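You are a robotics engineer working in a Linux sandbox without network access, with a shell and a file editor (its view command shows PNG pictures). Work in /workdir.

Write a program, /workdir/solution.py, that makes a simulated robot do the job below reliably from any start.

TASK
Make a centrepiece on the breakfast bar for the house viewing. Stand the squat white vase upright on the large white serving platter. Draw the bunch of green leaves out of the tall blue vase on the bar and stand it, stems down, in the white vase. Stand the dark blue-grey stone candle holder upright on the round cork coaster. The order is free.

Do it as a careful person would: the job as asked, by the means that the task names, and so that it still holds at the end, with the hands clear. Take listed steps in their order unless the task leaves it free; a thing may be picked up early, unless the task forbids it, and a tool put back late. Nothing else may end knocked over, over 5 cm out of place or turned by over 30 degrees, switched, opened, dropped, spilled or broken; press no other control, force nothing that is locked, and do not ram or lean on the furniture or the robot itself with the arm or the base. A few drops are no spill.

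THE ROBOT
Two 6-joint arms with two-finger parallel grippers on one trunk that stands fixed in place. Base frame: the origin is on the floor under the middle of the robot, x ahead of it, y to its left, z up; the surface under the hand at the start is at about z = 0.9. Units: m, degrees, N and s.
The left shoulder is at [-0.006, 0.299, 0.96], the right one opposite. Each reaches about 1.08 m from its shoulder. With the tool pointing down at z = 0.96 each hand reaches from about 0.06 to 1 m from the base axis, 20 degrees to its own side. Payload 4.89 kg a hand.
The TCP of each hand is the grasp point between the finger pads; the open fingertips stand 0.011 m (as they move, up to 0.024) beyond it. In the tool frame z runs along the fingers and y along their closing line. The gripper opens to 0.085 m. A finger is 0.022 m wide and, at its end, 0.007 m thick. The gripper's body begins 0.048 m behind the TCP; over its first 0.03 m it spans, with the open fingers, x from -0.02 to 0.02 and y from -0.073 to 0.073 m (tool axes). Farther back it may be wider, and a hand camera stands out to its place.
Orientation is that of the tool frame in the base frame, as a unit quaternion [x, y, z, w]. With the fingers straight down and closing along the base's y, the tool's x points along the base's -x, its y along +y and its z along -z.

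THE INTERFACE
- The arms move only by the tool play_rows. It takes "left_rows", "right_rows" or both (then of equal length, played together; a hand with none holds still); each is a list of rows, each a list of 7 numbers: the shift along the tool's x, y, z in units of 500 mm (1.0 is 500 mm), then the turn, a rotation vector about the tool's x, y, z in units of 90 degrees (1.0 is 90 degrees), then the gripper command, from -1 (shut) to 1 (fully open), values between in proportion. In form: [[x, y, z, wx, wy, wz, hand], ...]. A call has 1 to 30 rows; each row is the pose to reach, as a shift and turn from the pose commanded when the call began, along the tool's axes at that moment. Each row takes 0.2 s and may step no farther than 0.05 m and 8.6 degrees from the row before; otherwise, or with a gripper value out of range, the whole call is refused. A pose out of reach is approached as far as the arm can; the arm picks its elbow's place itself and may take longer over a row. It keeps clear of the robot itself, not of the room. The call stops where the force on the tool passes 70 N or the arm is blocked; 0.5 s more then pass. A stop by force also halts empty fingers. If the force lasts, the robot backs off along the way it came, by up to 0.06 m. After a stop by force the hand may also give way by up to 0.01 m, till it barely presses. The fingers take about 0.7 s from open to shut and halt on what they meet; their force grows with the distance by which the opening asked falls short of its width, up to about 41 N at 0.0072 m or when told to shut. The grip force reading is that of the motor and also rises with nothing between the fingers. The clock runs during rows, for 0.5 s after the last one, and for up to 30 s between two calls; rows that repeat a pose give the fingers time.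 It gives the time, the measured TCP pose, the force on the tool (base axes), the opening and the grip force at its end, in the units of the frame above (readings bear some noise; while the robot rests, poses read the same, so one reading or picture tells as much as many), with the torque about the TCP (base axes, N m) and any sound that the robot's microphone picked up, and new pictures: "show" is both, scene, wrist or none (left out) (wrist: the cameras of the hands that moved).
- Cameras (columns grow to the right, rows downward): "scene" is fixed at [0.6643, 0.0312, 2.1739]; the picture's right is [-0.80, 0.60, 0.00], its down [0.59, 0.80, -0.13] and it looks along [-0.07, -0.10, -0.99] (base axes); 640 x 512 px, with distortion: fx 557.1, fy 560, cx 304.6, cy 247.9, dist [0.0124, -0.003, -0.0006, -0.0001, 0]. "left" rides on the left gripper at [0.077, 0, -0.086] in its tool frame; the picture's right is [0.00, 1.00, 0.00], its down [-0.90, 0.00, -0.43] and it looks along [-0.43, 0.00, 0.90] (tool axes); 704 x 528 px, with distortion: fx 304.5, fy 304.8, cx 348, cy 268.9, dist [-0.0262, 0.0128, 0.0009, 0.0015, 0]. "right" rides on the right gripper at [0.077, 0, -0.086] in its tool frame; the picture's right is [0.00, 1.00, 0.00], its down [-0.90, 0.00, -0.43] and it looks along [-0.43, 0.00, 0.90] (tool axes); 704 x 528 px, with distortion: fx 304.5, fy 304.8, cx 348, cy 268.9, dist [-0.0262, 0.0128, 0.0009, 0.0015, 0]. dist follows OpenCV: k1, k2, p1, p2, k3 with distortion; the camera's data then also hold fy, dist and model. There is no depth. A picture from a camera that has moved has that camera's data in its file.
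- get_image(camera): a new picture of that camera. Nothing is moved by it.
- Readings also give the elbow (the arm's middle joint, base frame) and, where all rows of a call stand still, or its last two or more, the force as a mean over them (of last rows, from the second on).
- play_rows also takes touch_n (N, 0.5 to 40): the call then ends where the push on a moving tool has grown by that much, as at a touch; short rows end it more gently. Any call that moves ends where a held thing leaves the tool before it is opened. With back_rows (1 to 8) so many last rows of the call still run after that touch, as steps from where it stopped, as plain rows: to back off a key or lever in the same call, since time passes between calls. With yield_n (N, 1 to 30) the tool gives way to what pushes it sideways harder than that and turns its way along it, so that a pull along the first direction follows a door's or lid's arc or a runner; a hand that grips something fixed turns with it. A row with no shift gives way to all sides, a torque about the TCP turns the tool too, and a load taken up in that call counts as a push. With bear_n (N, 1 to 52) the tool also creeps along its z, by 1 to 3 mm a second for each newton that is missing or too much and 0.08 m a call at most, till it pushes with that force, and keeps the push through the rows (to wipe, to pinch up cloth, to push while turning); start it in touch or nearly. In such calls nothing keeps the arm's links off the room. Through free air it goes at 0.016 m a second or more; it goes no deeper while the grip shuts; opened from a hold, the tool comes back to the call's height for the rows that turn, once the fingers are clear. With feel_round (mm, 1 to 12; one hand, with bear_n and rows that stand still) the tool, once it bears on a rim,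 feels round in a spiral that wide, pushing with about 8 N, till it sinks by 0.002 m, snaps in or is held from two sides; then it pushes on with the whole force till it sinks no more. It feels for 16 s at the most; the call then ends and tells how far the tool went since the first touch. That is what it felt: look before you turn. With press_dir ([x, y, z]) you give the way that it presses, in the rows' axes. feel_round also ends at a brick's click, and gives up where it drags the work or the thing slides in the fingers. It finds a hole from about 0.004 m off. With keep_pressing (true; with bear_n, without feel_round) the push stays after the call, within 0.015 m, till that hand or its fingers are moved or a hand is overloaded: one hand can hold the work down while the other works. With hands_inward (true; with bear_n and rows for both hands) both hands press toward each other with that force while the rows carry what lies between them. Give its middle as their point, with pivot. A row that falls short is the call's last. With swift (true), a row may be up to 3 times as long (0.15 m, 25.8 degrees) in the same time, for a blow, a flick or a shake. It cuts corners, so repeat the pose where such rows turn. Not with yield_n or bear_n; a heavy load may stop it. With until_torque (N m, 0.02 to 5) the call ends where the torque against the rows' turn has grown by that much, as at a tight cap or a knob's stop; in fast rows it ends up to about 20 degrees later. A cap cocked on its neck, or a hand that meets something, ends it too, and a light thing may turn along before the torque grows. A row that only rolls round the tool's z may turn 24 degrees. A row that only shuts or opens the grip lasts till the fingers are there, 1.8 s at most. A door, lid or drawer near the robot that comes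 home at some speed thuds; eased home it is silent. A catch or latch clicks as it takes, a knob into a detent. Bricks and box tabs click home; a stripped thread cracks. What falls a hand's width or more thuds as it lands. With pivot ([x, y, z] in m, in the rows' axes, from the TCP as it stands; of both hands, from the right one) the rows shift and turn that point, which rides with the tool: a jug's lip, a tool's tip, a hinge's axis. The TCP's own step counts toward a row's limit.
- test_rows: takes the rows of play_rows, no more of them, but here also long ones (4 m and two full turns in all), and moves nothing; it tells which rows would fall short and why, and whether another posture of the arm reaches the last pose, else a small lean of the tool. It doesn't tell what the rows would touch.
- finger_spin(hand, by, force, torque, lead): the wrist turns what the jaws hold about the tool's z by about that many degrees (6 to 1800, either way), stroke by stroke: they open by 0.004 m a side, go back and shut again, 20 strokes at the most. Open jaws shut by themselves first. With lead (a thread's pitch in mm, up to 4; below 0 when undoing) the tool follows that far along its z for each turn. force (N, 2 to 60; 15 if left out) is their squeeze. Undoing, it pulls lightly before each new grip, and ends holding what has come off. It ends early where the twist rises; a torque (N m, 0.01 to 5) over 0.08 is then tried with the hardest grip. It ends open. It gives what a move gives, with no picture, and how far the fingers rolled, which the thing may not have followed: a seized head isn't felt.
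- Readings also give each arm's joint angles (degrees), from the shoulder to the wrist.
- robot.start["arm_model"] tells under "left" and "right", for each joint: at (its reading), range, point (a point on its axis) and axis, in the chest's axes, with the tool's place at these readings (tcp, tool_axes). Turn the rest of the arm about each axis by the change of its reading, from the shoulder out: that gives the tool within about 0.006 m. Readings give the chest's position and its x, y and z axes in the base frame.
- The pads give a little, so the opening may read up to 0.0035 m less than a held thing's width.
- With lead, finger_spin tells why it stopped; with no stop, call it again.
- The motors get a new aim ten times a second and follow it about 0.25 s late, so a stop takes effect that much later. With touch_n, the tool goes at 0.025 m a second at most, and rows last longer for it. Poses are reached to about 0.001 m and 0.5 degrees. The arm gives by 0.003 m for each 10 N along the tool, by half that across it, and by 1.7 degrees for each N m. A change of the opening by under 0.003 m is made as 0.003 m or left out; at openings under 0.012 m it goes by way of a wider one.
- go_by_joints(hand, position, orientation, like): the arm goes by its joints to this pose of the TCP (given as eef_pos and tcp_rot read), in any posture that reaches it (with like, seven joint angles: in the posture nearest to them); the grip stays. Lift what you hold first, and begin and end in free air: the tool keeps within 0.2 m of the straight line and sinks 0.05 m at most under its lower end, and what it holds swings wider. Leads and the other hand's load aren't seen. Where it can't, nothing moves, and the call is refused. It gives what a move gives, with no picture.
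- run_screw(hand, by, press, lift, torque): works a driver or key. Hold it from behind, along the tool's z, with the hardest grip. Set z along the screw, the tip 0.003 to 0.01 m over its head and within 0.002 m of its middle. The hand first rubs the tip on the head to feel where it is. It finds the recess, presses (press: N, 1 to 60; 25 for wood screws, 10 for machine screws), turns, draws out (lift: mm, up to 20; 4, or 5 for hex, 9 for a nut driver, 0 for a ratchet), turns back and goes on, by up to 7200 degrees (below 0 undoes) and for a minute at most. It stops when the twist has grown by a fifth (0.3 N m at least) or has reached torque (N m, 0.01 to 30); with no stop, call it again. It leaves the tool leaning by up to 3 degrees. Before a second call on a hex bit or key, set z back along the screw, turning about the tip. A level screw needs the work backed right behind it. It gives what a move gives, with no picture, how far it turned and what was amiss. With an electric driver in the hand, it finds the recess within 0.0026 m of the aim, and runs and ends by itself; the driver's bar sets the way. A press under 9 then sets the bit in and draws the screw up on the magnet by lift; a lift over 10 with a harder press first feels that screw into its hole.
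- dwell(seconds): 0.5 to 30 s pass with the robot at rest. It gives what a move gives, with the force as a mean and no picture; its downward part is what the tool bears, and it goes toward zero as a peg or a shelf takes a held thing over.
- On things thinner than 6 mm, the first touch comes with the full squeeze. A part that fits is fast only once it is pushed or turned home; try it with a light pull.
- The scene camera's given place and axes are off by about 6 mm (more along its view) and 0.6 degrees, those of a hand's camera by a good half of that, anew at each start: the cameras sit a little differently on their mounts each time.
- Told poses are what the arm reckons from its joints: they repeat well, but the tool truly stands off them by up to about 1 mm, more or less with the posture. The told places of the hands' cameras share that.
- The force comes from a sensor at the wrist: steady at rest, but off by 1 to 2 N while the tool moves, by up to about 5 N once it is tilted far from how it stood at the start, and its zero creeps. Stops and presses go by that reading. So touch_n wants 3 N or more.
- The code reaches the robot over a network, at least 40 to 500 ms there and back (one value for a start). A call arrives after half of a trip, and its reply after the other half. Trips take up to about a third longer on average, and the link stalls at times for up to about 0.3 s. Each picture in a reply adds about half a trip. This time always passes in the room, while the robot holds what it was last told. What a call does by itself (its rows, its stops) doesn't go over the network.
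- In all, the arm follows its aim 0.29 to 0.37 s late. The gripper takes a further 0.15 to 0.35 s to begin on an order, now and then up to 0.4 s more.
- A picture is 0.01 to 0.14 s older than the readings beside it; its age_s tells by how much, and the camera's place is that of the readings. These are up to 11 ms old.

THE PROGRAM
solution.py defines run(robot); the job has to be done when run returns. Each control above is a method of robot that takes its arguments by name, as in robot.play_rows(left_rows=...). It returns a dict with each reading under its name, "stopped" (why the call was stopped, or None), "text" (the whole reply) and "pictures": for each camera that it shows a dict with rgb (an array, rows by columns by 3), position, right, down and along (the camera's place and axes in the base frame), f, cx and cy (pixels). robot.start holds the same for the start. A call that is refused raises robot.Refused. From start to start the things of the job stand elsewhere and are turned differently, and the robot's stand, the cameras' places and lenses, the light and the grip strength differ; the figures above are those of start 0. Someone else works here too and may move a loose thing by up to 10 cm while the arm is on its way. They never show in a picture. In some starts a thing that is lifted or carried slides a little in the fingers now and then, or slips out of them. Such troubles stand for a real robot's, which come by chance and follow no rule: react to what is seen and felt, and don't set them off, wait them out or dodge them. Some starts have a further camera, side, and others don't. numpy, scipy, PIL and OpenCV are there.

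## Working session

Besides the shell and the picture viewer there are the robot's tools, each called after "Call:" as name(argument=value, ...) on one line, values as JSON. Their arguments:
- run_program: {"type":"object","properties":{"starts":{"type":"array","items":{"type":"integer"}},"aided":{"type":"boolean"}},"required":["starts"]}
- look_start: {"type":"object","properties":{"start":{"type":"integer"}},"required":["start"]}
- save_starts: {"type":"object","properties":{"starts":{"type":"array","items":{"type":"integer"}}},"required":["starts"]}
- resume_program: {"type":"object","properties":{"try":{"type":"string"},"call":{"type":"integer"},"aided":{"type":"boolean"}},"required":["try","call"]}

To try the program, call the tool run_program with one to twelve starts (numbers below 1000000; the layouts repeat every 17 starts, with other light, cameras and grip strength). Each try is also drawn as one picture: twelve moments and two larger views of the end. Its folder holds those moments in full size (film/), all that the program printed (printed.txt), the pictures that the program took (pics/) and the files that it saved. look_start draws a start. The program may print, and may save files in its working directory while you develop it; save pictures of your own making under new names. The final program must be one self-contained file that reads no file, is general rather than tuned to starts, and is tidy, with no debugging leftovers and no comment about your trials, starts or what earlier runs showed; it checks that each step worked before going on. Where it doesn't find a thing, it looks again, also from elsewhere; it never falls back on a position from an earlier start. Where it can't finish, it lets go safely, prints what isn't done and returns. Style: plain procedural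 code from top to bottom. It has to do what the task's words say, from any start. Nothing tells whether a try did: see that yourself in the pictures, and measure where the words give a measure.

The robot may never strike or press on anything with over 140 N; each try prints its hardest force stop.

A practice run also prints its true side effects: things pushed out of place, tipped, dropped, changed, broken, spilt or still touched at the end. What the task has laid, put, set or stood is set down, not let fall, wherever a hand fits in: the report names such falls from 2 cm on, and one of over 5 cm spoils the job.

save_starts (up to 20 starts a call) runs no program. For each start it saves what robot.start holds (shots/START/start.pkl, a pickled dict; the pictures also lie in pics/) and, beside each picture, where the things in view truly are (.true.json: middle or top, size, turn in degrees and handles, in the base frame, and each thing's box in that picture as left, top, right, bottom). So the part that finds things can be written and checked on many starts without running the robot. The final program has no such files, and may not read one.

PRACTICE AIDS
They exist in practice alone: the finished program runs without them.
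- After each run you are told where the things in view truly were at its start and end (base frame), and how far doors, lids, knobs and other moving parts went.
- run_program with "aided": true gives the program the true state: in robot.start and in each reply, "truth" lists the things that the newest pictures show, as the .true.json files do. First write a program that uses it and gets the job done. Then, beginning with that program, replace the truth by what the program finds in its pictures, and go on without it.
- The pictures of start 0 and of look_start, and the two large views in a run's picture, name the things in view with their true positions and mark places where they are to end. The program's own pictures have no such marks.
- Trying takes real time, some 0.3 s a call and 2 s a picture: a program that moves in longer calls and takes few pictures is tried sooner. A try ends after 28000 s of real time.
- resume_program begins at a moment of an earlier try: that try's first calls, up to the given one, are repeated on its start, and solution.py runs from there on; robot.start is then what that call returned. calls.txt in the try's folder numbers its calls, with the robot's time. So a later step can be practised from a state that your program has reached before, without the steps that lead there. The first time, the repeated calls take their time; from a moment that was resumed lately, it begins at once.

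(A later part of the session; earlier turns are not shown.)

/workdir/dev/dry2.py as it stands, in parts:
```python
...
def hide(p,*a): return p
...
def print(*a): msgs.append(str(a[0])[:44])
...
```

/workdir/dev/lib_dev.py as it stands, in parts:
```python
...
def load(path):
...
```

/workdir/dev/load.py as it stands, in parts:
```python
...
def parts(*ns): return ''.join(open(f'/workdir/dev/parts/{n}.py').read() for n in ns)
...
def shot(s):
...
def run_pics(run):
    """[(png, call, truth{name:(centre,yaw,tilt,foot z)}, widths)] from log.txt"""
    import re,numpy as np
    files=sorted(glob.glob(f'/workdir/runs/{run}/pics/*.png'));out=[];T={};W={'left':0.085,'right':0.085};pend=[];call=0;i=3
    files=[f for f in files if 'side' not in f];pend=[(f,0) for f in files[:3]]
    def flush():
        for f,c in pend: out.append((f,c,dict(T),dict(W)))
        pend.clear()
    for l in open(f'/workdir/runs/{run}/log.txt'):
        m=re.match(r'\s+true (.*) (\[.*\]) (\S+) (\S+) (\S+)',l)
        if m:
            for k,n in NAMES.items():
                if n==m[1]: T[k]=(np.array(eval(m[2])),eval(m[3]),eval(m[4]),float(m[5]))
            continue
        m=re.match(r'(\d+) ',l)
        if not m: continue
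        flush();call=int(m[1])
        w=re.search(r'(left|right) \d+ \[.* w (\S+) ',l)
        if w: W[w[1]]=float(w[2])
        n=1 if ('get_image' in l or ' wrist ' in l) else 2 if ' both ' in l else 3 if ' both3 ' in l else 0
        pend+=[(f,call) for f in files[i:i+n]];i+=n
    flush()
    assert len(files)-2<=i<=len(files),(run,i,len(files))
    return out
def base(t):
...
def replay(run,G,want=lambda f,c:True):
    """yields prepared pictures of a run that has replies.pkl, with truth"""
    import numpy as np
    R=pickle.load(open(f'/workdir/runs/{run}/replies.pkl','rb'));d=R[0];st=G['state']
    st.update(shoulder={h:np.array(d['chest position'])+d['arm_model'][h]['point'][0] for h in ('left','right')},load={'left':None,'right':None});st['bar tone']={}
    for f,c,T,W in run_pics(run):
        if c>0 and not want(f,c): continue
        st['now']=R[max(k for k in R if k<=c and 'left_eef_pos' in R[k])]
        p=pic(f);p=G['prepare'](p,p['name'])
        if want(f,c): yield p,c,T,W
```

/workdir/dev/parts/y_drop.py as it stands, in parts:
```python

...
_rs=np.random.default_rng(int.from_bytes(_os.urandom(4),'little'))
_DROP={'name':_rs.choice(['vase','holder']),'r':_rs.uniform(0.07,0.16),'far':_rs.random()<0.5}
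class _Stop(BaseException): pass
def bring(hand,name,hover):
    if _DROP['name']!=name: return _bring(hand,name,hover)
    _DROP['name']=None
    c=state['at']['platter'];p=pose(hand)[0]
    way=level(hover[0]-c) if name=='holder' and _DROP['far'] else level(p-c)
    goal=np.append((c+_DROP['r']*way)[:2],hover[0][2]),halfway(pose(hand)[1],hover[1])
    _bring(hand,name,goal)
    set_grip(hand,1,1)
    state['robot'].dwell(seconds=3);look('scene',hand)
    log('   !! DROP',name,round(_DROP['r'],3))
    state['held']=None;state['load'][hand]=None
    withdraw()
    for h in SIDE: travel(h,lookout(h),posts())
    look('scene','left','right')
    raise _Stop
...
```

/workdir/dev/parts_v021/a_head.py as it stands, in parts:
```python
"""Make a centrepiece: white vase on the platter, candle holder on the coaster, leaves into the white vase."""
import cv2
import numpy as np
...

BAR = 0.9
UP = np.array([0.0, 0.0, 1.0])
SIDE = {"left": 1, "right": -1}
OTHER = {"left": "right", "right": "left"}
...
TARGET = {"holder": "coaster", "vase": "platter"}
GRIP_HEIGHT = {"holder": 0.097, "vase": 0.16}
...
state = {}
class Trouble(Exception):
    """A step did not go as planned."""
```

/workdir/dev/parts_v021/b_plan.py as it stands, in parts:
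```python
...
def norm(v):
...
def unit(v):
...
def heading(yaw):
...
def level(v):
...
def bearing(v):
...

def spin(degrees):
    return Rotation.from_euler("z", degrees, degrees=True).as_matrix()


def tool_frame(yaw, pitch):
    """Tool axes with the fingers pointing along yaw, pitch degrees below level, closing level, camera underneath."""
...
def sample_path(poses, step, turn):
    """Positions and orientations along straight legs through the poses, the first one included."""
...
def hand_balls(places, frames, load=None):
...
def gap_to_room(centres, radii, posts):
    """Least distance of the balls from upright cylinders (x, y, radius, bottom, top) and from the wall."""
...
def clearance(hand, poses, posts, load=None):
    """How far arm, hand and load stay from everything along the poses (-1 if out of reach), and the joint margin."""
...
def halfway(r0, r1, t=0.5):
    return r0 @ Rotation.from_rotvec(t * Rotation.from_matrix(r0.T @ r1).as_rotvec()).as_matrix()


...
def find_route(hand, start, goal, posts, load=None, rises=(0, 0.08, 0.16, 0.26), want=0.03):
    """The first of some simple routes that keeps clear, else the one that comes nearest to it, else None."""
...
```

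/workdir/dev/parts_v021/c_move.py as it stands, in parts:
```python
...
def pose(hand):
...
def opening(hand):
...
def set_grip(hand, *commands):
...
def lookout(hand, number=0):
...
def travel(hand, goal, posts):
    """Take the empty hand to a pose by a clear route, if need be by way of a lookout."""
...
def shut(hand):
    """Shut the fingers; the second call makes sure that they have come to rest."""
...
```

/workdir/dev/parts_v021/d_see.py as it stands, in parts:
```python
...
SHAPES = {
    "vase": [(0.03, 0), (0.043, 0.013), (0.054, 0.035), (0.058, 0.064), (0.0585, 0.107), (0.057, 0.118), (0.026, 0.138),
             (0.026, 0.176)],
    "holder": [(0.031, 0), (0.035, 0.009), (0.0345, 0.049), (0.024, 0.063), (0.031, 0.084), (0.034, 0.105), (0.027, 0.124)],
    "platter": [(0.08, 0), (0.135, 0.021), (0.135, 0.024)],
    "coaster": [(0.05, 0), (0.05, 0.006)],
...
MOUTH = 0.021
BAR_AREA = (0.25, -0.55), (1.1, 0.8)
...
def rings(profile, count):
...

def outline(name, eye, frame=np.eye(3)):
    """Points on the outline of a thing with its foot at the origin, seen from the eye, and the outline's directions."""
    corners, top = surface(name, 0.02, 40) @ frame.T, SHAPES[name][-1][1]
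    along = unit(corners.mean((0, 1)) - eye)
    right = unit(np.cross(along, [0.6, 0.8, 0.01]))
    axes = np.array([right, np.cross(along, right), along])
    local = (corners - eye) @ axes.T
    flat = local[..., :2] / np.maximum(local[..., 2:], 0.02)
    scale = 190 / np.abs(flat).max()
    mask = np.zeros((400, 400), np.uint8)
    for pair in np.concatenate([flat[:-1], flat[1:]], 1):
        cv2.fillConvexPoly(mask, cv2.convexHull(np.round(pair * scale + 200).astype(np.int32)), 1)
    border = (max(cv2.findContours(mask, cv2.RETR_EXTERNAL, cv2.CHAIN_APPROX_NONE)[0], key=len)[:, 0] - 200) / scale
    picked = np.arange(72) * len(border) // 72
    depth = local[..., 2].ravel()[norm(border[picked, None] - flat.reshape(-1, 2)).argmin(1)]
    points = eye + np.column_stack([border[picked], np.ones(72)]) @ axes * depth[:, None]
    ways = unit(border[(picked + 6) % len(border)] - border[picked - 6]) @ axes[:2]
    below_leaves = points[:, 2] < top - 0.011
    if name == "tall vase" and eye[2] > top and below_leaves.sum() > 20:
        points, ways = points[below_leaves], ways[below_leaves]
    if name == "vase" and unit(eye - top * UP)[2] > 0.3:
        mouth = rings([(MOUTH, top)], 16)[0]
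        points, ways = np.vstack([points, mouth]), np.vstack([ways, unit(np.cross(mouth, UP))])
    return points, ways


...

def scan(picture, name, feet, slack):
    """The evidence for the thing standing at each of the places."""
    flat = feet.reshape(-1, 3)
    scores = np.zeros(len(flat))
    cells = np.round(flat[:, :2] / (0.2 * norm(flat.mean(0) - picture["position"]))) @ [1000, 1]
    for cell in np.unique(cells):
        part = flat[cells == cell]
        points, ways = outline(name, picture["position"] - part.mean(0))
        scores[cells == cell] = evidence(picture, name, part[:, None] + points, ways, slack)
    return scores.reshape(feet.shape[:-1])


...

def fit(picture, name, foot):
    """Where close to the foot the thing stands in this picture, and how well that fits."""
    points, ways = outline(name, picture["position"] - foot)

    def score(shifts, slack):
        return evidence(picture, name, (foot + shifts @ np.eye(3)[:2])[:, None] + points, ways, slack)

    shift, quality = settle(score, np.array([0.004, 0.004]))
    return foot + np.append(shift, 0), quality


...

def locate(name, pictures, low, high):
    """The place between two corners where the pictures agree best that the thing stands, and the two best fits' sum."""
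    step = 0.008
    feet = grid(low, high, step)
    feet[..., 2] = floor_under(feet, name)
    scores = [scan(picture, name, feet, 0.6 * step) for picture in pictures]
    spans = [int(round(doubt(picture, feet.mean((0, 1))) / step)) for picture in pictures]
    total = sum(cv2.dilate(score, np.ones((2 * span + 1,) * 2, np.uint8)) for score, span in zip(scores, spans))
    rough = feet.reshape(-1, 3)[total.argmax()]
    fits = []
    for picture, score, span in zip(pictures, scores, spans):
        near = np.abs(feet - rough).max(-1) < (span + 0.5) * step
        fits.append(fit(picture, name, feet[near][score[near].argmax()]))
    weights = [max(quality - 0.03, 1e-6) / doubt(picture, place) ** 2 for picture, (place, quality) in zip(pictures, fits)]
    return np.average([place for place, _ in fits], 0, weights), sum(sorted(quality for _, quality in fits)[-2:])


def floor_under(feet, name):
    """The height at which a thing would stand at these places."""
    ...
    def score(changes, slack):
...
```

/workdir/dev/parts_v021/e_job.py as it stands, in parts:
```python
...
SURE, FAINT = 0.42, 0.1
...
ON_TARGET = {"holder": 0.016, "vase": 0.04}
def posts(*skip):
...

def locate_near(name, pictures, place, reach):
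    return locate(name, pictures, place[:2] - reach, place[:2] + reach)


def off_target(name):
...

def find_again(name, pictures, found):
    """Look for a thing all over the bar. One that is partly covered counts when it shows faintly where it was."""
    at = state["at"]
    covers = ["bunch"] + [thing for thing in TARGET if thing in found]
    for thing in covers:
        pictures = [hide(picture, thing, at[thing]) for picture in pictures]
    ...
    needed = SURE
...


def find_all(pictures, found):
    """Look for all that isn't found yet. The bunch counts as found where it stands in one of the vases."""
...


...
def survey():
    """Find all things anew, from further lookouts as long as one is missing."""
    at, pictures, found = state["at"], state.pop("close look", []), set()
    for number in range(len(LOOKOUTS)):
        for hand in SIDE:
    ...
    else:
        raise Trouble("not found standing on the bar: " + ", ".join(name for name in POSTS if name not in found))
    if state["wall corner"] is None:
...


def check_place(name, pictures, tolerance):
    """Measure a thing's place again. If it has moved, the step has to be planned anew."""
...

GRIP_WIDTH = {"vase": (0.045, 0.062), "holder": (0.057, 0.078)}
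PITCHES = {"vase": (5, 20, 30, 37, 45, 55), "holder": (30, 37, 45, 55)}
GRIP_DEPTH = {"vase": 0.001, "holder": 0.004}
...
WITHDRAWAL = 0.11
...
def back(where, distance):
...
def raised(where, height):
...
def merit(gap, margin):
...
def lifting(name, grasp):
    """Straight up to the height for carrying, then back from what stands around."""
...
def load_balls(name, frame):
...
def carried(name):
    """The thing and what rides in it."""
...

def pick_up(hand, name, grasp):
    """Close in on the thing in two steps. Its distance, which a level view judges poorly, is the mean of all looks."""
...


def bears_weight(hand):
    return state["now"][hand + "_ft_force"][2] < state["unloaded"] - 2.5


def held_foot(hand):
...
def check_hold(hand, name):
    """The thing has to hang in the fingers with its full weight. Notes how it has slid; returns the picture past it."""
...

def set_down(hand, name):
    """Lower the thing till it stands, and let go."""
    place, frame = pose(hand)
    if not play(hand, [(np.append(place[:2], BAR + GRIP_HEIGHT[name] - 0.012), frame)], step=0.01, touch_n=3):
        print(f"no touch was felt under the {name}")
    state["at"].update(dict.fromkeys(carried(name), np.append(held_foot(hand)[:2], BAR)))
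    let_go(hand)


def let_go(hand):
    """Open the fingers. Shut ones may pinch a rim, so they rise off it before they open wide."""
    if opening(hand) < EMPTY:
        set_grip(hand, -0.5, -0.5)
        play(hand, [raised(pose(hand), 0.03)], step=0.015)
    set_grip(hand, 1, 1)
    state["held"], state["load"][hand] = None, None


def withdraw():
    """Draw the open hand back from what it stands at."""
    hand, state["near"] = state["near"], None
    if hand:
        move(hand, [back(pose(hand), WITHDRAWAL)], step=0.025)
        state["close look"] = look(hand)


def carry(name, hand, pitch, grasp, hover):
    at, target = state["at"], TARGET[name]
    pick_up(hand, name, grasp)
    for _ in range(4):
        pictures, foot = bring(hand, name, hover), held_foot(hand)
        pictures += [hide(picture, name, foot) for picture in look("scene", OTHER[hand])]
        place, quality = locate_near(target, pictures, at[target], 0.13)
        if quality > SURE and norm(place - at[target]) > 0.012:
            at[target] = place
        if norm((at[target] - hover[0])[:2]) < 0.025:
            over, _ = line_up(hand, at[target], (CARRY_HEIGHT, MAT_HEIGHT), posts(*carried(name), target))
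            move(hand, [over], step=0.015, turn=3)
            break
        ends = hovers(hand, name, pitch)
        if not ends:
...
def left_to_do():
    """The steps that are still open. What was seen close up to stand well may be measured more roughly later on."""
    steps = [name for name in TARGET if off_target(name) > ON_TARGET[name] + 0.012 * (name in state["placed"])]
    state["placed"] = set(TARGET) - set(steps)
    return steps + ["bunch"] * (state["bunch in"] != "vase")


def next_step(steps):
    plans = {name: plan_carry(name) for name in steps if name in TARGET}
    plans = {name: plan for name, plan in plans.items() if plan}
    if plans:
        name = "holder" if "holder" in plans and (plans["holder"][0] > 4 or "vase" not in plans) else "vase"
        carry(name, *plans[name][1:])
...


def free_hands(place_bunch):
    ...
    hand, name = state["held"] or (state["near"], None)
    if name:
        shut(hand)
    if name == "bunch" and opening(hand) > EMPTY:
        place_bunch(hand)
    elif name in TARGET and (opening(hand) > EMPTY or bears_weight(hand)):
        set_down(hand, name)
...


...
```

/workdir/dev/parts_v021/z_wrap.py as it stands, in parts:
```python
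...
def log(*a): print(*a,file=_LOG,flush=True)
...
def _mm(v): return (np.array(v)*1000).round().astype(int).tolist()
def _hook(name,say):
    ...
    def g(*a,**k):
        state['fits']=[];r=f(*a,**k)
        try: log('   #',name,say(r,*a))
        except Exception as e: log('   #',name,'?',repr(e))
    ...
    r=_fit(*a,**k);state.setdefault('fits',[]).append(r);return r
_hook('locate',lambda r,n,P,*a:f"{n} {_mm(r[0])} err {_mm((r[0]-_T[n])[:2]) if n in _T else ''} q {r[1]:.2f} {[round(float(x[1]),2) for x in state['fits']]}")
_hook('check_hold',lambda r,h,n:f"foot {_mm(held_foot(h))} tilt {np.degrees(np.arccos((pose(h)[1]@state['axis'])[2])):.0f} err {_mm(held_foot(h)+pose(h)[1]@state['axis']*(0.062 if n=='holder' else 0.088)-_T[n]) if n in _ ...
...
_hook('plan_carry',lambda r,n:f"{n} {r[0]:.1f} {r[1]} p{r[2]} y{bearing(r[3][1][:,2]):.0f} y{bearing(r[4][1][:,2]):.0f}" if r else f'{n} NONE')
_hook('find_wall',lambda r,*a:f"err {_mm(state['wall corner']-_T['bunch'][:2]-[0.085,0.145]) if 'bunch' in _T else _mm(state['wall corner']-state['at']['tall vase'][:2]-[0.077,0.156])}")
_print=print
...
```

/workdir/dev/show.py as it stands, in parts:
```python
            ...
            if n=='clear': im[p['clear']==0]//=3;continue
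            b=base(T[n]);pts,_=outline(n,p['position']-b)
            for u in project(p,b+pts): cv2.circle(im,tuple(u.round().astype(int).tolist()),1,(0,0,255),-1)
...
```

View /workdir/dev/m.png

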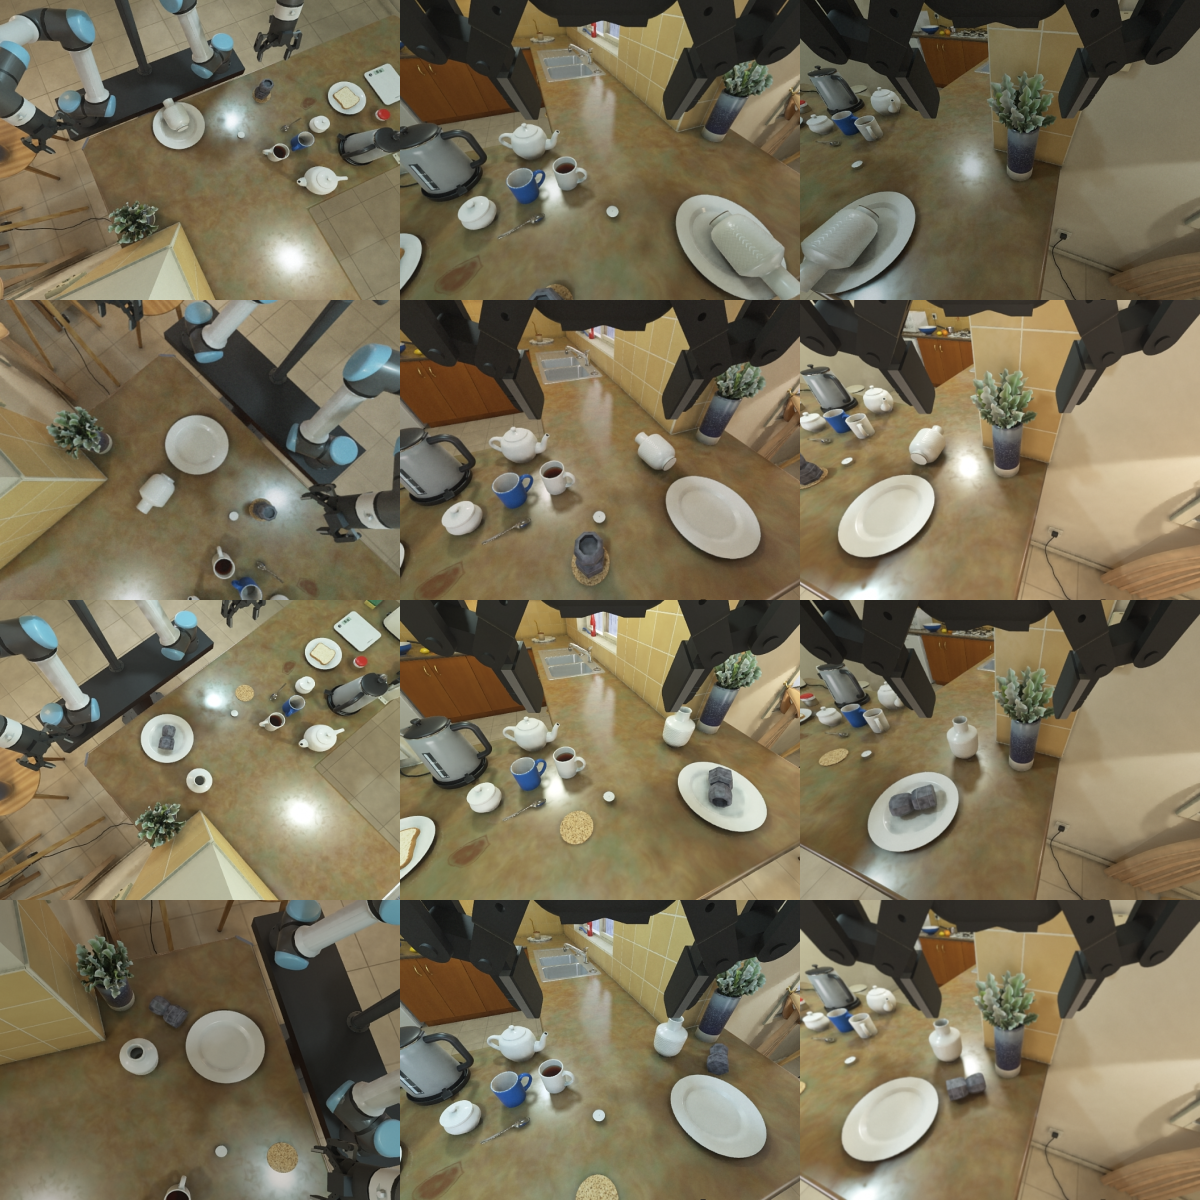

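```bash
cd /workdir/dev; python3 - <<'E'
p='parts/d_see.py';s=open(p).read()
def rep(a,b):
    global s
    assert s.count(a)==1,a
    s=s.replace(a,b)
rep('''def outline(name, eye, frame=np.eye(3)):''','''def foot_height(name, frame):
    """How high the middle of a tipped thing's foot is over what the thing rests on."""
    return max(0, -(rings(SHAPES[name], 24) @ frame[2]).min())


def outline(name, eye, frame):''')
rep('''    if name == "vase" and unit(eye - top * UP)[2] > 0.3:
        mouth = rings([(MOUTH, top)], 16)[0]
        points, ways = np.vstack([points, mouth]), np.vstack([ways, unit(np.cross(mouth, UP))])''','''    if name == "vase" and unit(eye @ frame - top * UP)[2] > 0.3:
        mouth = rings([(MOUTH, top)], 16)[0] @ frame.T
        points, ways = np.vstack([points, mouth]), np.vstack([ways, unit(np.cross(mouth, frame[:, 2]))])''')
rep('def scan(picture, name, feet, slack):','def scan(picture, name, feet, frame, slack):')
rep('outline(name, picture["position"] - part.mean(0))','outline(name, picture["position"] - part.mean(0), frame)')
rep('def fit(picture, name, foot):','def fit(picture, name, foot, frame):')
rep('outline(name, picture["position"] - foot)','outline(name, picture["position"] - foot, frame)')
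rep('def locate(name, pictures, low, high):','def locate(name, pictures, low, high, frame=UPRIGHT):')
rep('feet[..., 2] = floor_under(feet, name)','feet[..., 2] = floor_under(feet, name) + foot_height(name, frame)')
rep('scan(picture, name, feet, 0.6 * step)','scan(picture, name, feet, frame, 0.6 * step)')
rep('feet[near][score[near].argmax()]))','feet[near][score[near].argmax()], frame))')
open(p,'w').write(s)
p='parts/a_head.py';s=open(p).read()
rep('SIDE = {','UPRIGHT = np.eye(3)\nSIDE = {')
open(p,'w').write(s)
p='parts/b_plan.py';s=open(p).read()
rep('''def spin(degrees):
    return Rotation.from_euler("z", degrees, degrees=True).as_matrix()
''','''def tipped(yaw, degrees=90):
    """The turn that tips an upright thing over toward yaw."""
    return Rotation.from_rotvec(np.radians(degrees) * np.cross(UP, heading(yaw))).as_matrix()
''')
open(p,'w').write(s)
p='parts/e_job.py';s=open(p).read()
rep('''def locate_near(name, pictures, place, reach):
    return locate(name, pictures, place[:2] - reach, place[:2] + reach)''','''def locate_near(name, pictures, place, reach, frame=UPRIGHT):
    return locate(name, pictures, place[:2] - reach, place[:2] + reach, frame)''')
open(p,'w').write(s)
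E
grep -n 'spin(' parts/[a-e]*.py; sed -i "s/outline(n,p\['position'\]-b)/outline(n,p['position']-b,UPRIGHT)/" show.py
cat > t34.py <<'E'
import sys,re; sys.path.insert(0,'/workdir/dev')
from load import *
exec(parts('a_head','b_plan','c_move','d_see','e_job'))
for s in map(int,sys.argv[1:]):
    run=f'023_start{s}';L=open(f'/workdir/runs/{run}/log.txt').read();name=re.search(r'DROP (\w+)',L)[1]
    last=run_pics(run)[-1][1];R=list(replay(run,globals(),lambda f,c:c>last-3));P=[r[0] for r in R];T=R[-1][2]
    rp=pickle.load(open(f'/workdir/runs/{run}/replies.pkl','rb'));dw=int(re.search(r'(\d+) dwell',L)[1]);hand=re.search(rf'{dw-1} \S+ play (\w+)',L)[1]
    drop=np.append(rp[dw-1][hand+'_eef_pos'][:2],BAR)
    state['at']={k:base(T[k]) for k in ('platter','coaster')}
    p,q=locate(name,P,*BAR_AREA);t=time.time()
    F=[(*locate_near(name,P,drop+0.05*heading(y),0.09,tipped(y)),y) for y in range(0,360,10)]
    f,q2,y=max(F,key=lambda f:f[1]);mid=f+heading(y)*SHAPES[name][-1][1]/2
    print(s,name,'tilt',T[name][2],'upright q %.2f'%q,((p-T[name][0])[:2]*1000).round(),'| lying q %.2f'%q2,y,((mid-T[name][0])*1000).round(),'dir',round(bearing(np.array(T[name][0])-drop)),'foot-drop %.3f'%norm((f-drop)[:2]),'t %.0f'%(time.time()-t),[round(float(F[(y//10+k)%36][1]),2) for k in range(-3,4)],flush=True)
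E
python3 t34.py 1 10 4 6 9 13 > /tmp/a & python3 t34.py 2 5 0 3 7 12 > /tmp/b; wait; cat /tmp/a /tmp/b
```

```text
1 vase tilt 88 upright q 0.23 [605. 472.] | lying q 0.59 180 [-3.  0.  2.] dir -179 foot-drop 0.084 t 3 [0.18, 0.28, 0.39, 0.59, 0.42, 0.25, 0.14]
10 vase tilt 88 upright q 0.14 [22.  4.] | lying q 0.48 170 [ 2. -7.  2.] dir 168 foot-drop 0.033 t 3 [0.16, 0.21, 0.32, 0.48, 0.3, 0.23, 0.15]
4 vase tilt 88 upright q 0.10 [201. 523.] | lying q 1.07 10 [0. 0. 1.] dir 5 foot-drop 0.045 t 3 [0.15, 0.31, 0.65, 1.07, 0.54, 0.25, 0.09]
6 vase tilt 88 upright q 0.19 [ 70. 754.] | lying q 1.03 10 [ 4. -1.  1.] dir 17 foot-drop 0.044 t 3 [0.18, 0.37, 0.57, 1.03, 0.81, 0.4, 0.24]
9 vase tilt 88 upright q 0.26 [238. 724.] | lying q 1.03 350 [ 4. -3.  1.] dir -12 foot-drop 0.056 t 3 [0.12, 0.3, 0.67, 1.03, 0.44, 0.18, 0.03]
13 holder tilt 90 upright q 0.22 [29. -3.] | lying q 0.86 160 [-1.  3.  1.] dir 155 foot-drop 0.055 t 3 [0.26, 0.42, 0.73, 0.86, 0.44, 0.21, 0.03]
2 holder tilt 90 upright q 0.21 [-14.  10.] | lying q 0.88 130 [ 0. -1.  1.] dir 140 foot-drop 0.036 t 3 [0.1, 0.31, 0.52, 0.88, 0.62, 0.24, 0.12]
5 holder tilt 90 upright q 0.17 [-10.  42.] | lying q 0.96 310 [-1.  2.  1.] dir -54 foot-drop 0.025 t 3 [0.06, 0.19, 0.71, 0.96, 0.51, 0.19, 0.08]
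0 holder tilt 12 upright q 0.75 [3. 1.] | lying q 0.34 50 [ 20.  37. -43.] dir -52 foot-drop 0.024 t 3 [-0.0, 0.07, 0.26, 0.34, 0.15, -0.01, -0.12]
3 holder tilt 13 upright q 0.64 [-4. -4.] | lying q 0.32 280 [  8. -32. -34.] dir 132 foot-drop 0.040 t 3 [0.01, 0.1, 0.15, 0.32, 0.26, -0.01, -0.07]
7 holder tilt 13 upright q 0.69 [ 3. -4.] | lying q 0.35 70 [ 17.  38. -33.] dir -96 foot-drop 0.043 t 3 [-0.03, 0.02, 0.26, 0.35, 0.08, -0.05, -0.13]
12 holder tilt 11 upright q 0.64 [ 1. -3.] | lying q 0.31 300 [ 16. -18. -32.] dir -64 foot-drop 0.028 t 3 [-0.15, -0.07, 0.06, 0.31, 0.28, 0.05, -0.05]
```

```bash
cd /workdir/dev; python3 - <<'E'
p='parts/e_job.py';s=open(p).read()
def rep(a,b):
    global s
    assert s.count(a)==1,a
    s=s.replace(a,b)
a=s.index('def find_again');b=s.index('def find_all')
s=s[:a]+'''def find_lying(name, pictures, yaws):
    """Look for a thing that has tipped over, away from where it stood. Notes where its foot is and its top points."""
    fits = {yaw: locate_near(name, pictures, state["at"][name] + 0.04 * heading(yaw), 0.09, tipped(yaw)) for yaw in yaws}
    yaw = max(fits, key=lambda yaw: fits[yaw][1])
    if fits[yaw][1] < SURE / (1 if len(pictures) > 1 else 3):
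        return False
    state["at"][name], state["lying"][name] = fits[yaw][0], yaw
    return True


def find_again(name, pictures, found):
    """Look for a thing all over the bar. One that is partly covered counts when it shows faintly where it was."""
    at = state["at"]
    covers = ["bunch"] + [thing for thing in TARGET if thing in found]
    for thing in covers:
        pictures = [hide(picture, thing, at[thing]) for picture in pictures]
    place, quality = locate(name, pictures, *BAR_AREA)
    needed = SURE
    if quality < SURE and name in at and any(norm((at[thing] - at[name])[:2]) < 0.06 for thing in covers):
        (place, quality), needed = locate_near(name, pictures, at[name], 0.025), FAINT
    if quality > needed:
        at[name] = place
        found.add(name)
    elif name in TARGET and name in at and find_lying(name, pictures, range(0, 360, 10)):
        found.add(name)


'''+s[b:]
rep('''    at, pictures, found = state["at"], state.pop("close look", []), set()
''','''    pictures, found, state["lying"] = state.pop("close look", []), set(), {}
''')
rep('"not found standing on the bar: "','"not found on the bar: "')
a=s.index('def pick_up');b=s.index('def bears_weight')
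s=s[:a]+'''def take_hold(hand, name, axis):
    state["unloaded"] = state["now"][hand + "_ft_force"][2]
    shut(hand)
    if not GRIP_WIDTH[name][0] < opening(hand) < GRIP_WIDTH[name][1]:
        raise Trouble(f"the fingers did not close on the {name} as they should")
    axis = axis @ pose(hand)[1]
    state.update(held=(hand, name), foot=-GRIP_HEIGHT[name] * axis, axis=axis)


def pick_up(hand, name, grasp):
    """Close in on the thing in steps. Its distance, which a level view judges poorly, is the mean of all looks."""
    travel(hand, back(grasp, 0.12), posts())
    state["near"] = hand
    ahead, places = level(grasp[1][:, 2]), [state["at"][name]]
    for distance in (0.09, 0.06, 0):
        places.append(check_place(name, look(hand), 0.02))
        state["at"][name] = places[-1] + ahead * (ahead @ (np.mean(places, 0) - places[-1]))
        grasp = state["at"][name] + GRIP_HEIGHT[name] * UP + GRIP_DEPTH[name] * ahead, grasp[1]
        move(hand, [back(grasp, distance)], step=0.02, touch_n=5)
    take_hold(hand, name, UP)
    state["load"][hand], (state["sight"],) = load_balls(name, grasp[1]), look(hand)
    for leg in lifting(name, grasp):
        move(hand, [leg], step=0.015)
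        check_hold(hand, name)


'''+s[b:]
rep('''    set_down(hand, name)


# ---------------------------------------------------------------- moving the bunch''','''    set_down(hand, name)


def righting(name, pitch, roll):
    """Poses that take a lying thing near its top and tip it up onto its foot, a little way into the room that it took."""
    yaw, poses = state["lying"][name], []
    floor = state["at"][name] - foot_height(name, tipped(yaw)) * UP
    for degrees in range(90, -1, -15):
        turn = tipped(yaw, degrees)
        foot = floor + foot_height(name, turn) * UP + turn[2, 2] * (0.03 * heading(yaw) + 0.004 * UP)
        poses.append((foot + GRIP_HEIGHT[name] * turn[:, 2], turn @ tool_frame(yaw, pitch) * [roll, roll, 1]))
    return poses


def stand_up(name):
    """Stand a thing that has tipped over on its foot again."""
    options = []
    for hand in SIDE:
        for pitch in (20, 30, 40):
            for roll in (1, -1):
                poses = righting(name, pitch, roll)
                way = [back(poses[0], 0.12)] + poses + [back(poses[-1], WITHDRAWAL)]
                gap, margin = clearance(hand, way, posts(name, *TARGET.values()))
                if gap > 0.004:
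                    options.append((merit(gap, margin), hand, pitch, roll))
    if not options:
        raise Trouble(f"no way found to stand the {name} up")
    _, hand, pitch, roll = max(options)
    travel(hand, back(righting(name, pitch, roll)[0], 0.12), posts(name))
    state["near"] = hand
    if not find_lying(name, look(hand), state["lying"][name] + np.arange(-12, 13, 3)):
        raise Trouble(f"the {name} is not to be seen where it lay")
    poses = righting(name, pitch, roll)
    move(hand, [back(poses[0], 0.07), poses[0]], step=0.02, touch_n=5)
    take_hold(hand, name, heading(state["lying"][name]))
    move(hand, poses[1:], step=0.015, turn=4)
    set_down(hand, name)


# ---------------------------------------------------------------- moving the bunch''')
rep('"holder": (0.057, 0.078)}','"holder": (0.057, 0.08)}')
rep('''    steps = [name for name in TARGET if off_target(name) > ON_TARGET[name] + 0.012 * (name in state["placed"])]
''','''    steps = [name for name in TARGET
             if name in state["lying"] or off_target(name) > ON_TARGET[name] + 0.012 * (name in state["placed"])]
''')
rep('''def next_step(steps):
''','''def next_step(steps):
    if state["lying"]:
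        stand_up(min(state["lying"]))
        return
''')
rep('''    if name:
        shut(hand)
''','''    if name:
        shut(hand)
    if name in TARGET:
        state["at"].update(dict.fromkeys(carried(name), np.append(held_foot(hand)[:2], BAR)))
''')
open(p,'w').write(s)
E
cat > t35.py <<'E'
"""feasibility of stand_up over plausible topples"""
import sys; sys.path.insert(0,'/workdir/dev')
from load import *
exec(parts('a_head','b_plan','c_move','d_see','e_job'))
def setpose(h,w): state['now'][h+'_eef_pos']=w[0].copy();state['now'][h+'_tcp_rot']=Rotation.from_matrix(w[1]).as_quat()
def move(h,poses,**k): setpose(h,poses[-1])
def find_lying(*a): return True
def look(*a): pass
def take_hold(*a): pass
def set_down(h,n):
    setpose(h,back(pose(h),WITHDRAWAL));state['at'][n]=np.append(pose(h)[0][:2]+WITHDRAWAL*pose(h)[1][:2,2],BAR);travel(h,lookout(h),posts())
rng=np.random.default_rng(int(sys.argv[1]));res={}
for s in range(17):
    d,TR=shot(s);TR['tall vase']=TR.pop('tall')
    for name,yaws in (('vase',bearing(TR['vase']-TR['platter'])+rng.uniform(-25,25,2)),('holder',np.r_[bearing(TR['holder']-TR['platter'])+rng.uniform(0,50,1),bearing(TR['coaster']-TR['platter'])-rng.uniform(0,60,1)])):
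        for y in yaws:
            for inward in (0,1):
                state.clear();state.update({'now':dict(d),'shoulder':{h:np.add(d['chest position'],d['arm_model'][h]['point'][0]) for h in SIDE},'at':{k:v.copy() for k,v in TR.items()},'load':dict.fromkeys(SIDE),'wall corner':TR['tall vase'][:2]+[0.073,0.156]})
                for h in SIDE: setpose(h,lookout(h))
                if name=='vase' and s not in (): state['at']['holder']=TR['coaster']+0.005*UP
                yaw=y+180*inward+rng.normal()*10;r=({'vase':0.04,'holder':0.06}[name] if inward else 0.185)
                f=TR['platter']+r*heading(y)+(foot_height(name,tipped(yaw))+0.005*inward)*UP
                top=f+heading(yaw)*SHAPES[name][-1][1]*0.8
                if gap_to_room(np.array([top,f]),np.array([0.035,0.035]),posts(name,'platter','coaster'))<0: continue
                state['at'][name]=f;state['lying']={name:yaw}
                try: stand_up(name);ok='ok'
                except Trouble as e: ok=str(e)[:14]
                res.setdefault((name,inward,ok),[]).append((s,round(yaw)))
for k in sorted(res): print(k,len(res[k]),res[k] if k[2]!='ok' else '')
E
time python3 t35.py 0
```

```text
('holder', 0, 'no way found t') 10 [(0, -93), (2, 26), (3, 4), (5, -32), (6, -34), (8, -51), (9, -13), (12, -36), (13, -33), (15, -14)]
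('holder', 0, 'ok') 17 
('holder', 1, 'no way found t') 11 [(0, 81), (0, 299), (2, 196), (5, 120), (6, 165), (7, 173), (8, 120), (11, 120), (12, 147), (13, 150), (16, 159)]
('holder', 1, 'ok') 23 
('vase', 0, 'no way found t') 31 [(0, -7), (0, -7), (1, 5), (1, -27), (2, -4), (2, -21), (3, -13), (4, -17), (4, 7), (5, -6), (5, -3), (6, 28), (6, 29), (7, -16), (7, -13), (8, -109), (9, -53), (9, -13), (10, -27), (10, -25), (11, -73), (11, -72), (12, -87), (13, -28), (13, 26), (14, -5), (14, -15), (15, -14), (15, -30), (16, -51), (16, -17)]
('vase', 0, 'ok') 1 
('vase', 1, 'no way found t') 17 [(0, 182), (0, 170), (2, 183), (2, 167), (4, 169), (5, 168), (5, 174), (6, 177), (7, 171), (8, 135), (10, 138), (11, 118), (11, 105), (12, 144), (12, 112), (13, 140), (16, 148)]
('vase', 1, 'ok') 17 
real	0m5.390s
user	0m5.512s
sys	0m0.052s
```

```bash
cd /workdir/dev; cat > t36.py <<'E'
"""which options matter for stand_up"""
s_=open('/workdir/dev/t35.py').read()
exec(s_[:s_.index('rng=')])
import itertools
OPT=list(itertools.product((-15,0,15,30,45,60),(1,-1),(-30,0,30),(-60,0,60)))
def right2(name,pitch,roll,side,swing):
    yaw,poses=state['lying'][name],[]
    floor=state['at'][name]-foot_height(name,tipped(yaw))*UP
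    for deg in range(90,-1,-15):
        turn=tipped(yaw,deg);turn=Rotation.from_euler('z',swing*(1-deg/90)**2,degrees=True).as_matrix()@turn
        foot=floor+foot_height(name,turn)*UP+turn[2,2]*(0.03*heading(yaw)+0.004*UP)
        poses.append((foot+GRIP_HEIGHT[name]*turn[:,2],turn@tool_frame(yaw+side,pitch)*[roll,roll,1]))
    return poses
rows=[];tags=[]
def stand_up(name):
    row=[]
    for o in OPT:
        P=right2(name,*o);way=[back(P[0],0.12)]+P+[back(P[-1],WITHDRAWAL)]
        c,r=hand_balls(*sample_path(way,0.025,6))
        row.append((c[...,2]-r).min()>BAR+0.006 and any(clearance(h,way,posts(name,*TARGET.values()))[0]>0.004 for h in SIDE))
    rows.append(row);tags.append((name,inward,s,round(yaw)))
exec(s_[s_.index('rng='):s_.index('for k in sorted')])
pickle.dump((OPT,rows,tags),open(f'/tmp/t36_{sys.argv[1]}.pkl','wb'))
E
python3 t36.py 0 & python3 t36.py 1; wait; cat > t37.py <<'E'
import pickle,numpy as np
A=[pickle.load(open(f'/tmp/t36_{i}.pkl','rb')) for i in (0,1)];O=np.array(A[0][0]);M=np.array(A[0][1]+A[1][1]);T=A[0][2]+A[1][2]
G=[(n,i) for n in ('vase','holder') for i in (0,1)]
def rep(lbl,m): print(lbl,[f"{n[0]}{i} {M[[t[:2]==(n,i) for t in T]][:,m].any(1).mean():.2f}" for n,i in G])
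rep('all',O[:,0]<99);rep('no side',O[:,2]==0);rep('no swing',O[:,3]==0);rep('neither',(O[:,2]==0)&(O[:,3]==0));rep('no roll',O[:,1]==1)
for p in set(O[:,0]): rep(f'without p{p}',(O[:,0]!=p)&(O[:,2]==0))
print([t for t,r in zip(T,M) if not r.any()])
E
python3 t37.py
```

```text
all ['v0 0.66', 'v1 1.00', 'h0 0.71', 'h1 0.99']
no side ['v0 0.30', 'v1 0.99', 'h0 0.71', 'h1 0.99']
no swing ['v0 0.61', 'v1 0.87', 'h0 0.71', 'h1 0.81']
neither ['v0 0.27', 'v1 0.68', 'h0 0.71', 'h1 0.81']
no roll ['v0 0.66', 'v1 1.00', 'h0 0.71', 'h1 0.97']
without p0 ['v0 0.06', 'v1 0.99', 'h0 0.71', 'h1 0.97']
without p45 ['v0 0.30', 'v1 0.99', 'h0 0.71', 'h1 0.99']
without p15 ['v0 0.30', 'v1 0.99', 'h0 0.62', 'h1 0.96']
without p-15 ['v0 0.30', 'v1 0.99', 'h0 0.71', 'h1 0.99']
without p60 ['v0 0.30', 'v1 0.99', 'h0 0.71', 'h1 0.99']
without p30 ['v0 0.30', 'v1 0.99', 'h0 0.71', 'h1 0.99']
[('vase', 0, 0, -7), ('vase', 0, 0, -7), ('holder', 0, 0, -93), ('vase', 0, 2, -21), ('holder', 0, 3, 4), ('vase', 0, 4, -17), ('holder', 0, 5, -32), ('holder', 0, 6, -34), ('vase', 0, 7, -16), ('holder', 0, 8, -51), ('holder', 0, 9, -13), ('vase', 0, 11, -73), ('vase', 0, 11, -72), ('holder', 0, 12, -36), ('vase', 0, 13, -28), ('holder', 0, 13, -33), ('vase', 0, 15, -30), ('holder', 0, 15, -14), ('vase', 0, 0, 1), ('vase', 0, 0, 9), ('holder', 0, 1, -28), ('holder', 0, 3, -43), ('vase', 0, 5, -27), ('vase', 0, 6, 6), ('vase', 0, 6, 16), ('vase', 0, 7, -35), ('holder', 0, 7, -51), ('vase', 0, 8, -78), ('vase', 0, 8, -86), ('holder', 0, 8, -45), ('holder', 1, 11, 140), ('vase', 0, 12, -39), ('vase', 0, 12, -58), ('holder', 0, 14, -32), ('vase', 0, 15, -43), ('holder', 0, 15, -27), ('vase', 0, 16, -47), ('vase', 0, 16, -33)]
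```

```bash
cd /workdir/dev; python3 - <<'E'
p='parts/e_job.py';s=open(p).read()
a=s.index('def righting');b=s.index('# ---------------------------------------------------------------- moving the bunch')
s=s[:a]+'''def righting(name, pitch, aside, swing):
    """Poses that take a lying thing near its top and tip it up onto its foot, a little way into the room that it took."""
    yaw, poses = state["lying"][name], []
    floor = state["at"][name] - foot_height(name, tipped(yaw)) * UP
    for done in np.linspace(0, 1, 7):
        turn = Rotation.from_rotvec(np.radians(swing) * done ** 2 * UP).as_matrix() @ tipped(yaw, 90 * (1 - done))
        foot = floor + foot_height(name, turn) * UP + done * (0.03 * heading(yaw) + 0.004 * UP)
        poses.append((foot + GRIP_HEIGHT[name] * turn[:, 2], turn @ tool_frame(yaw + aside, pitch)))
    return poses


def stand_up(name):
    """Stand a thing that has tipped over on its foot again."""
    options, around = [], np.vstack([posts(name), (*state["at"][name][:2], 0.3, 0, BAR)])
    for hand, pitch, aside, swing in product(SIDE, (0, 15, 30), (-30, 0, 30), (-60, 0, 60)):
        poses = righting(name, pitch, aside, swing)
        gap, margin = clearance(hand, [back(poses[0], 0.12)] + poses + [back(poses[-1], WITHDRAWAL)], around)
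        if gap > 0:
            options.append((merit(gap, margin) - abs(aside) / 15 - abs(swing) / 60, hand, (pitch, aside, swing)))
    if not options:
        raise Trouble(f"no way found to stand the {name} up")
    _, hand, way = max(options)
    travel(hand, back(righting(name, *way)[0], 0.12), posts(name))
    state["near"] = hand
    if not find_lying(name, look(hand), state["lying"][name] + np.arange(-12, 13, 3)):
        raise Trouble(f"the {name} is not to be seen where it lay")
    poses = righting(name, *way)
    move(hand, [back(poses[0], 0.07), poses[0]], step=0.02, touch_n=5)
    take_hold(hand, name, heading(state["lying"][name]))
    move(hand, poses[1:], step=0.015, turn=4)
    set_down(hand, name)


'''+s[b:]
open(p,'w').write(s)
p='parts/a_head.py';s=open(p).read()
s=s.replace('import cv2','from itertools import product\n\nimport cv2');open(p,'w').write(s)
p='parts/y_drop.py';s=open(p).read()
a=s.index("    set_grip(hand,1,1)")
s=s[:a]+'''    set_grip(hand,1,1)
    move(hand,[raised(pose(hand),0.04)]);shut(hand)
    raise Trouble(f"DROP {name} {_DROP['r']:.3f}")
'''
s=s.replace("'name':_rs.choice(['vase','holder'])","'name':_rs.choice(['vase','vase','holder'])")
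s+='''class _Stop(BaseException): pass
def draw_bunch(*a): raise _Stop
_run2=run
def run(robot):
    try: _run2(robot)
    except _Stop: pass
'''
open(p,'w').write(s)
p='parts/z_wrap.py';s=open(p).read()
s=s.replace('''_hook('locate',lambda r,n,P,*a:f"''','''_hook('find_lying',lambda r,n,*a:f"{r} {_mm(state['at'][n])} {state['lying']} q {max(x[1] for x in state['fits']):.2f}")
_hook('locate',lambda r,n,P,*a:None if len(a)>2 and a[2][2,2]<0.5 else f"''')
s=s.replace("try: log('   #',name,say(r,*a))","try:\n            t=say(r,*a)\n            if t: log('   #',name,t)")
s=s.replace("state['fits']=[];r=f(*a,**k)","old=state.get('fits',[]);state['fits']=[];r=f(*a,**k)").replace("        return r\n    globals()","        state['fits']=old[-200:]+state['fits'];return r\n    globals()")
open(p,'w').write(s)
E
python3 t35.py 0 | cut -c1-250; cd parts; cat a_head.py b_plan.py c_move.py d_see.py e_job.py y_drop.py z_wrap.py > ../../solution.py; python3 -c "import ast;ast.parse(open('/workdir/solution.py').read())"
```

```text
('holder', 0, 'no way found t') 10 [(0, -93), (2, 26), (3, 4), (5, -32), (6, -34), (8, -51), (9, -13), (12, -36), (13, -33), (15, -14)]
('holder', 0, 'ok') 17 
('holder', 1, 'no way found t') 1 [(0, 299)]
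('holder', 1, 'ok') 33 
('vase', 0, 'no way found t') 24 [(0, -7), (0, -7), (1, -27), (2, -4), (2, -21), (3, -13), (4, -17), (5, -6), (5, -3), (6, 28), (7, -16), (7, -13), (9, -13), (10, -27), (10, -25), (11, -73), (11, -72), (13, -28), (14, -5), (14, -15), (15, -14), (15, 
('vase', 0, 'ok') 8 
('vase', 1, 'no clear route') 2 [(1, 160), (15, 159)]
('vase', 1, 'ok') 32 
```

```bash
cd /workdir/dev; sed -i 's/product(SIDE, (0, 15, 30), (-30, 0, 30), (-60, 0, 60))/product(SIDE, (0, 5, 10, 20, 30), (-45, -30, 0, 30, 45), (-60, 0, 60))/' parts/e_job.py; time python3 t35.py 0 | cut -c1-450
```

```text
('holder', 0, 'no way found t') 10 [(0, -93), (2, 26), (3, 4), (5, -32), (6, -34), (8, -51), (9, -13), (12, -36), (13, -33), (15, -14)]
('holder', 0, 'ok') 17 
('holder', 1, 'no way found t') 1 [(0, 299)]
('holder', 1, 'ok') 33 
('vase', 0, 'no way found t') 12 [(0, -7), (0, -7), (1, -27), (2, -21), (4, -17), (7, -16), (7, -13), (11, -73), (11, -72), (13, -28), (15, -14), (15, -30)]
('vase', 0, 'ok') 20 
('vase', 1, 'no clear route') 2 [(1, 160), (15, 159)]
('vase', 1, 'ok') 32 
real	0m52.065s
user	0m52.141s
sys	0m0.112s
```

```bash
cd /workdir/dev; python3 - <<'E'
p='parts/e_job.py';s=open(p).read()
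a=s.index('def stand_up');b=s.index('    state["near"] = hand\n    if not find_lying')
s=s[:a]+'''def plan_righting(name):
    """The best way to stand a lying thing up, as the hand and the angles for righting."""
    options, around = [], np.vstack([posts(name), (*state["at"][name][:2], 0.3, 0, BAR)])
    for hand, pitch, aside, swing in product(SIDE, (0, 5, 10, 20, 30), (-45, -30, 0, 30, 45), (-60, 0, 60)):
        poses = righting(name, pitch, aside, swing)
        poses = [back(poses[0], 0.12)] + poses + [back(poses[-1], WITHDRAWAL)]
        gap, margin = clearance(hand, poses, around)
        if gap > 0:
            options.append((merit(gap, margin) - abs(aside) / 15 - abs(swing) / 60, hand, (pitch, aside, swing), poses))
    for _, hand, angles, poses in sorted(options, key=lambda option: -option[0])[:12]:
        if all(find_route(hand, lookout(hand), end, posts(name)) for end in (poses[0], poses[-1])):
            return hand, angles
    raise Trouble(f"no way found to stand the {name} up")


def stand_up(name):
    """Stand a thing that has tipped over on its foot again."""
    hand, angles = plan_righting(name)
    travel(hand, back(righting(name, *angles)[0], 0.12), posts(name))
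'''+s[b:].replace('righting(name, *way)','righting(name, *angles)')
open(p,'w').write(s)
p='parts/z_wrap.py';s=open(p).read()
s=s.replace("_hook('find_wall'","_hook('plan_righting',lambda r,n:str(r))\n_hook('find_wall'")
open(p,'w').write(s)
E
python3 t35.py 0 | cut -c1-250 & python3 t35.py 1 | cut -c1-250; wait;  cd parts; cat a_head.py b_plan.py c_move.py d_see.py e_job.py y_drop.py z_wrap.py > ../../solution.py
```

```text
('holder', 0, 'no way found t') 7 [(1, -28), (3, -43), (7, -51), (8, -45), (13, 25), (14, -32), (15, -27)]
('holder', 0, 'ok') 18 
('holder', 1, 'no way found t') 2 [(11, 140), (11, 272)]
('holder', 1, 'ok') 32 
('vase', 0, 'no way found t') 13 [(0, 1), (0, 9), (5, -27), (6, 6), (7, -35), (8, -78), (12, -39), (12, -58), (13, -10), (14, -26), (15, -43), (16, -47), (16, -33)]
('vase', 0, 'ok') 19 
('vase', 1, 'ok') 34 
('holder', 0, 'no way found t') 10 [(0, -93), (2, 26), (3, 4), (5, -32), (6, -34), (8, -51), (9, -13), (12, -36), (13, -33), (15, -14)]
('holder', 0, 'ok') 17 
('holder', 1, 'no way found t') 1 [(0, 299)]
('holder', 1, 'ok') 33 
('vase', 0, 'no way found t') 12 [(0, -7), (0, -7), (1, -27), (2, -21), (4, -17), (7, -16), (7, -13), (11, -73), (11, -72), (13, -28), (15, -14), (15, -30)]
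('vase', 0, 'ok') 20 
('vase', 1, 'ok') 34 
```

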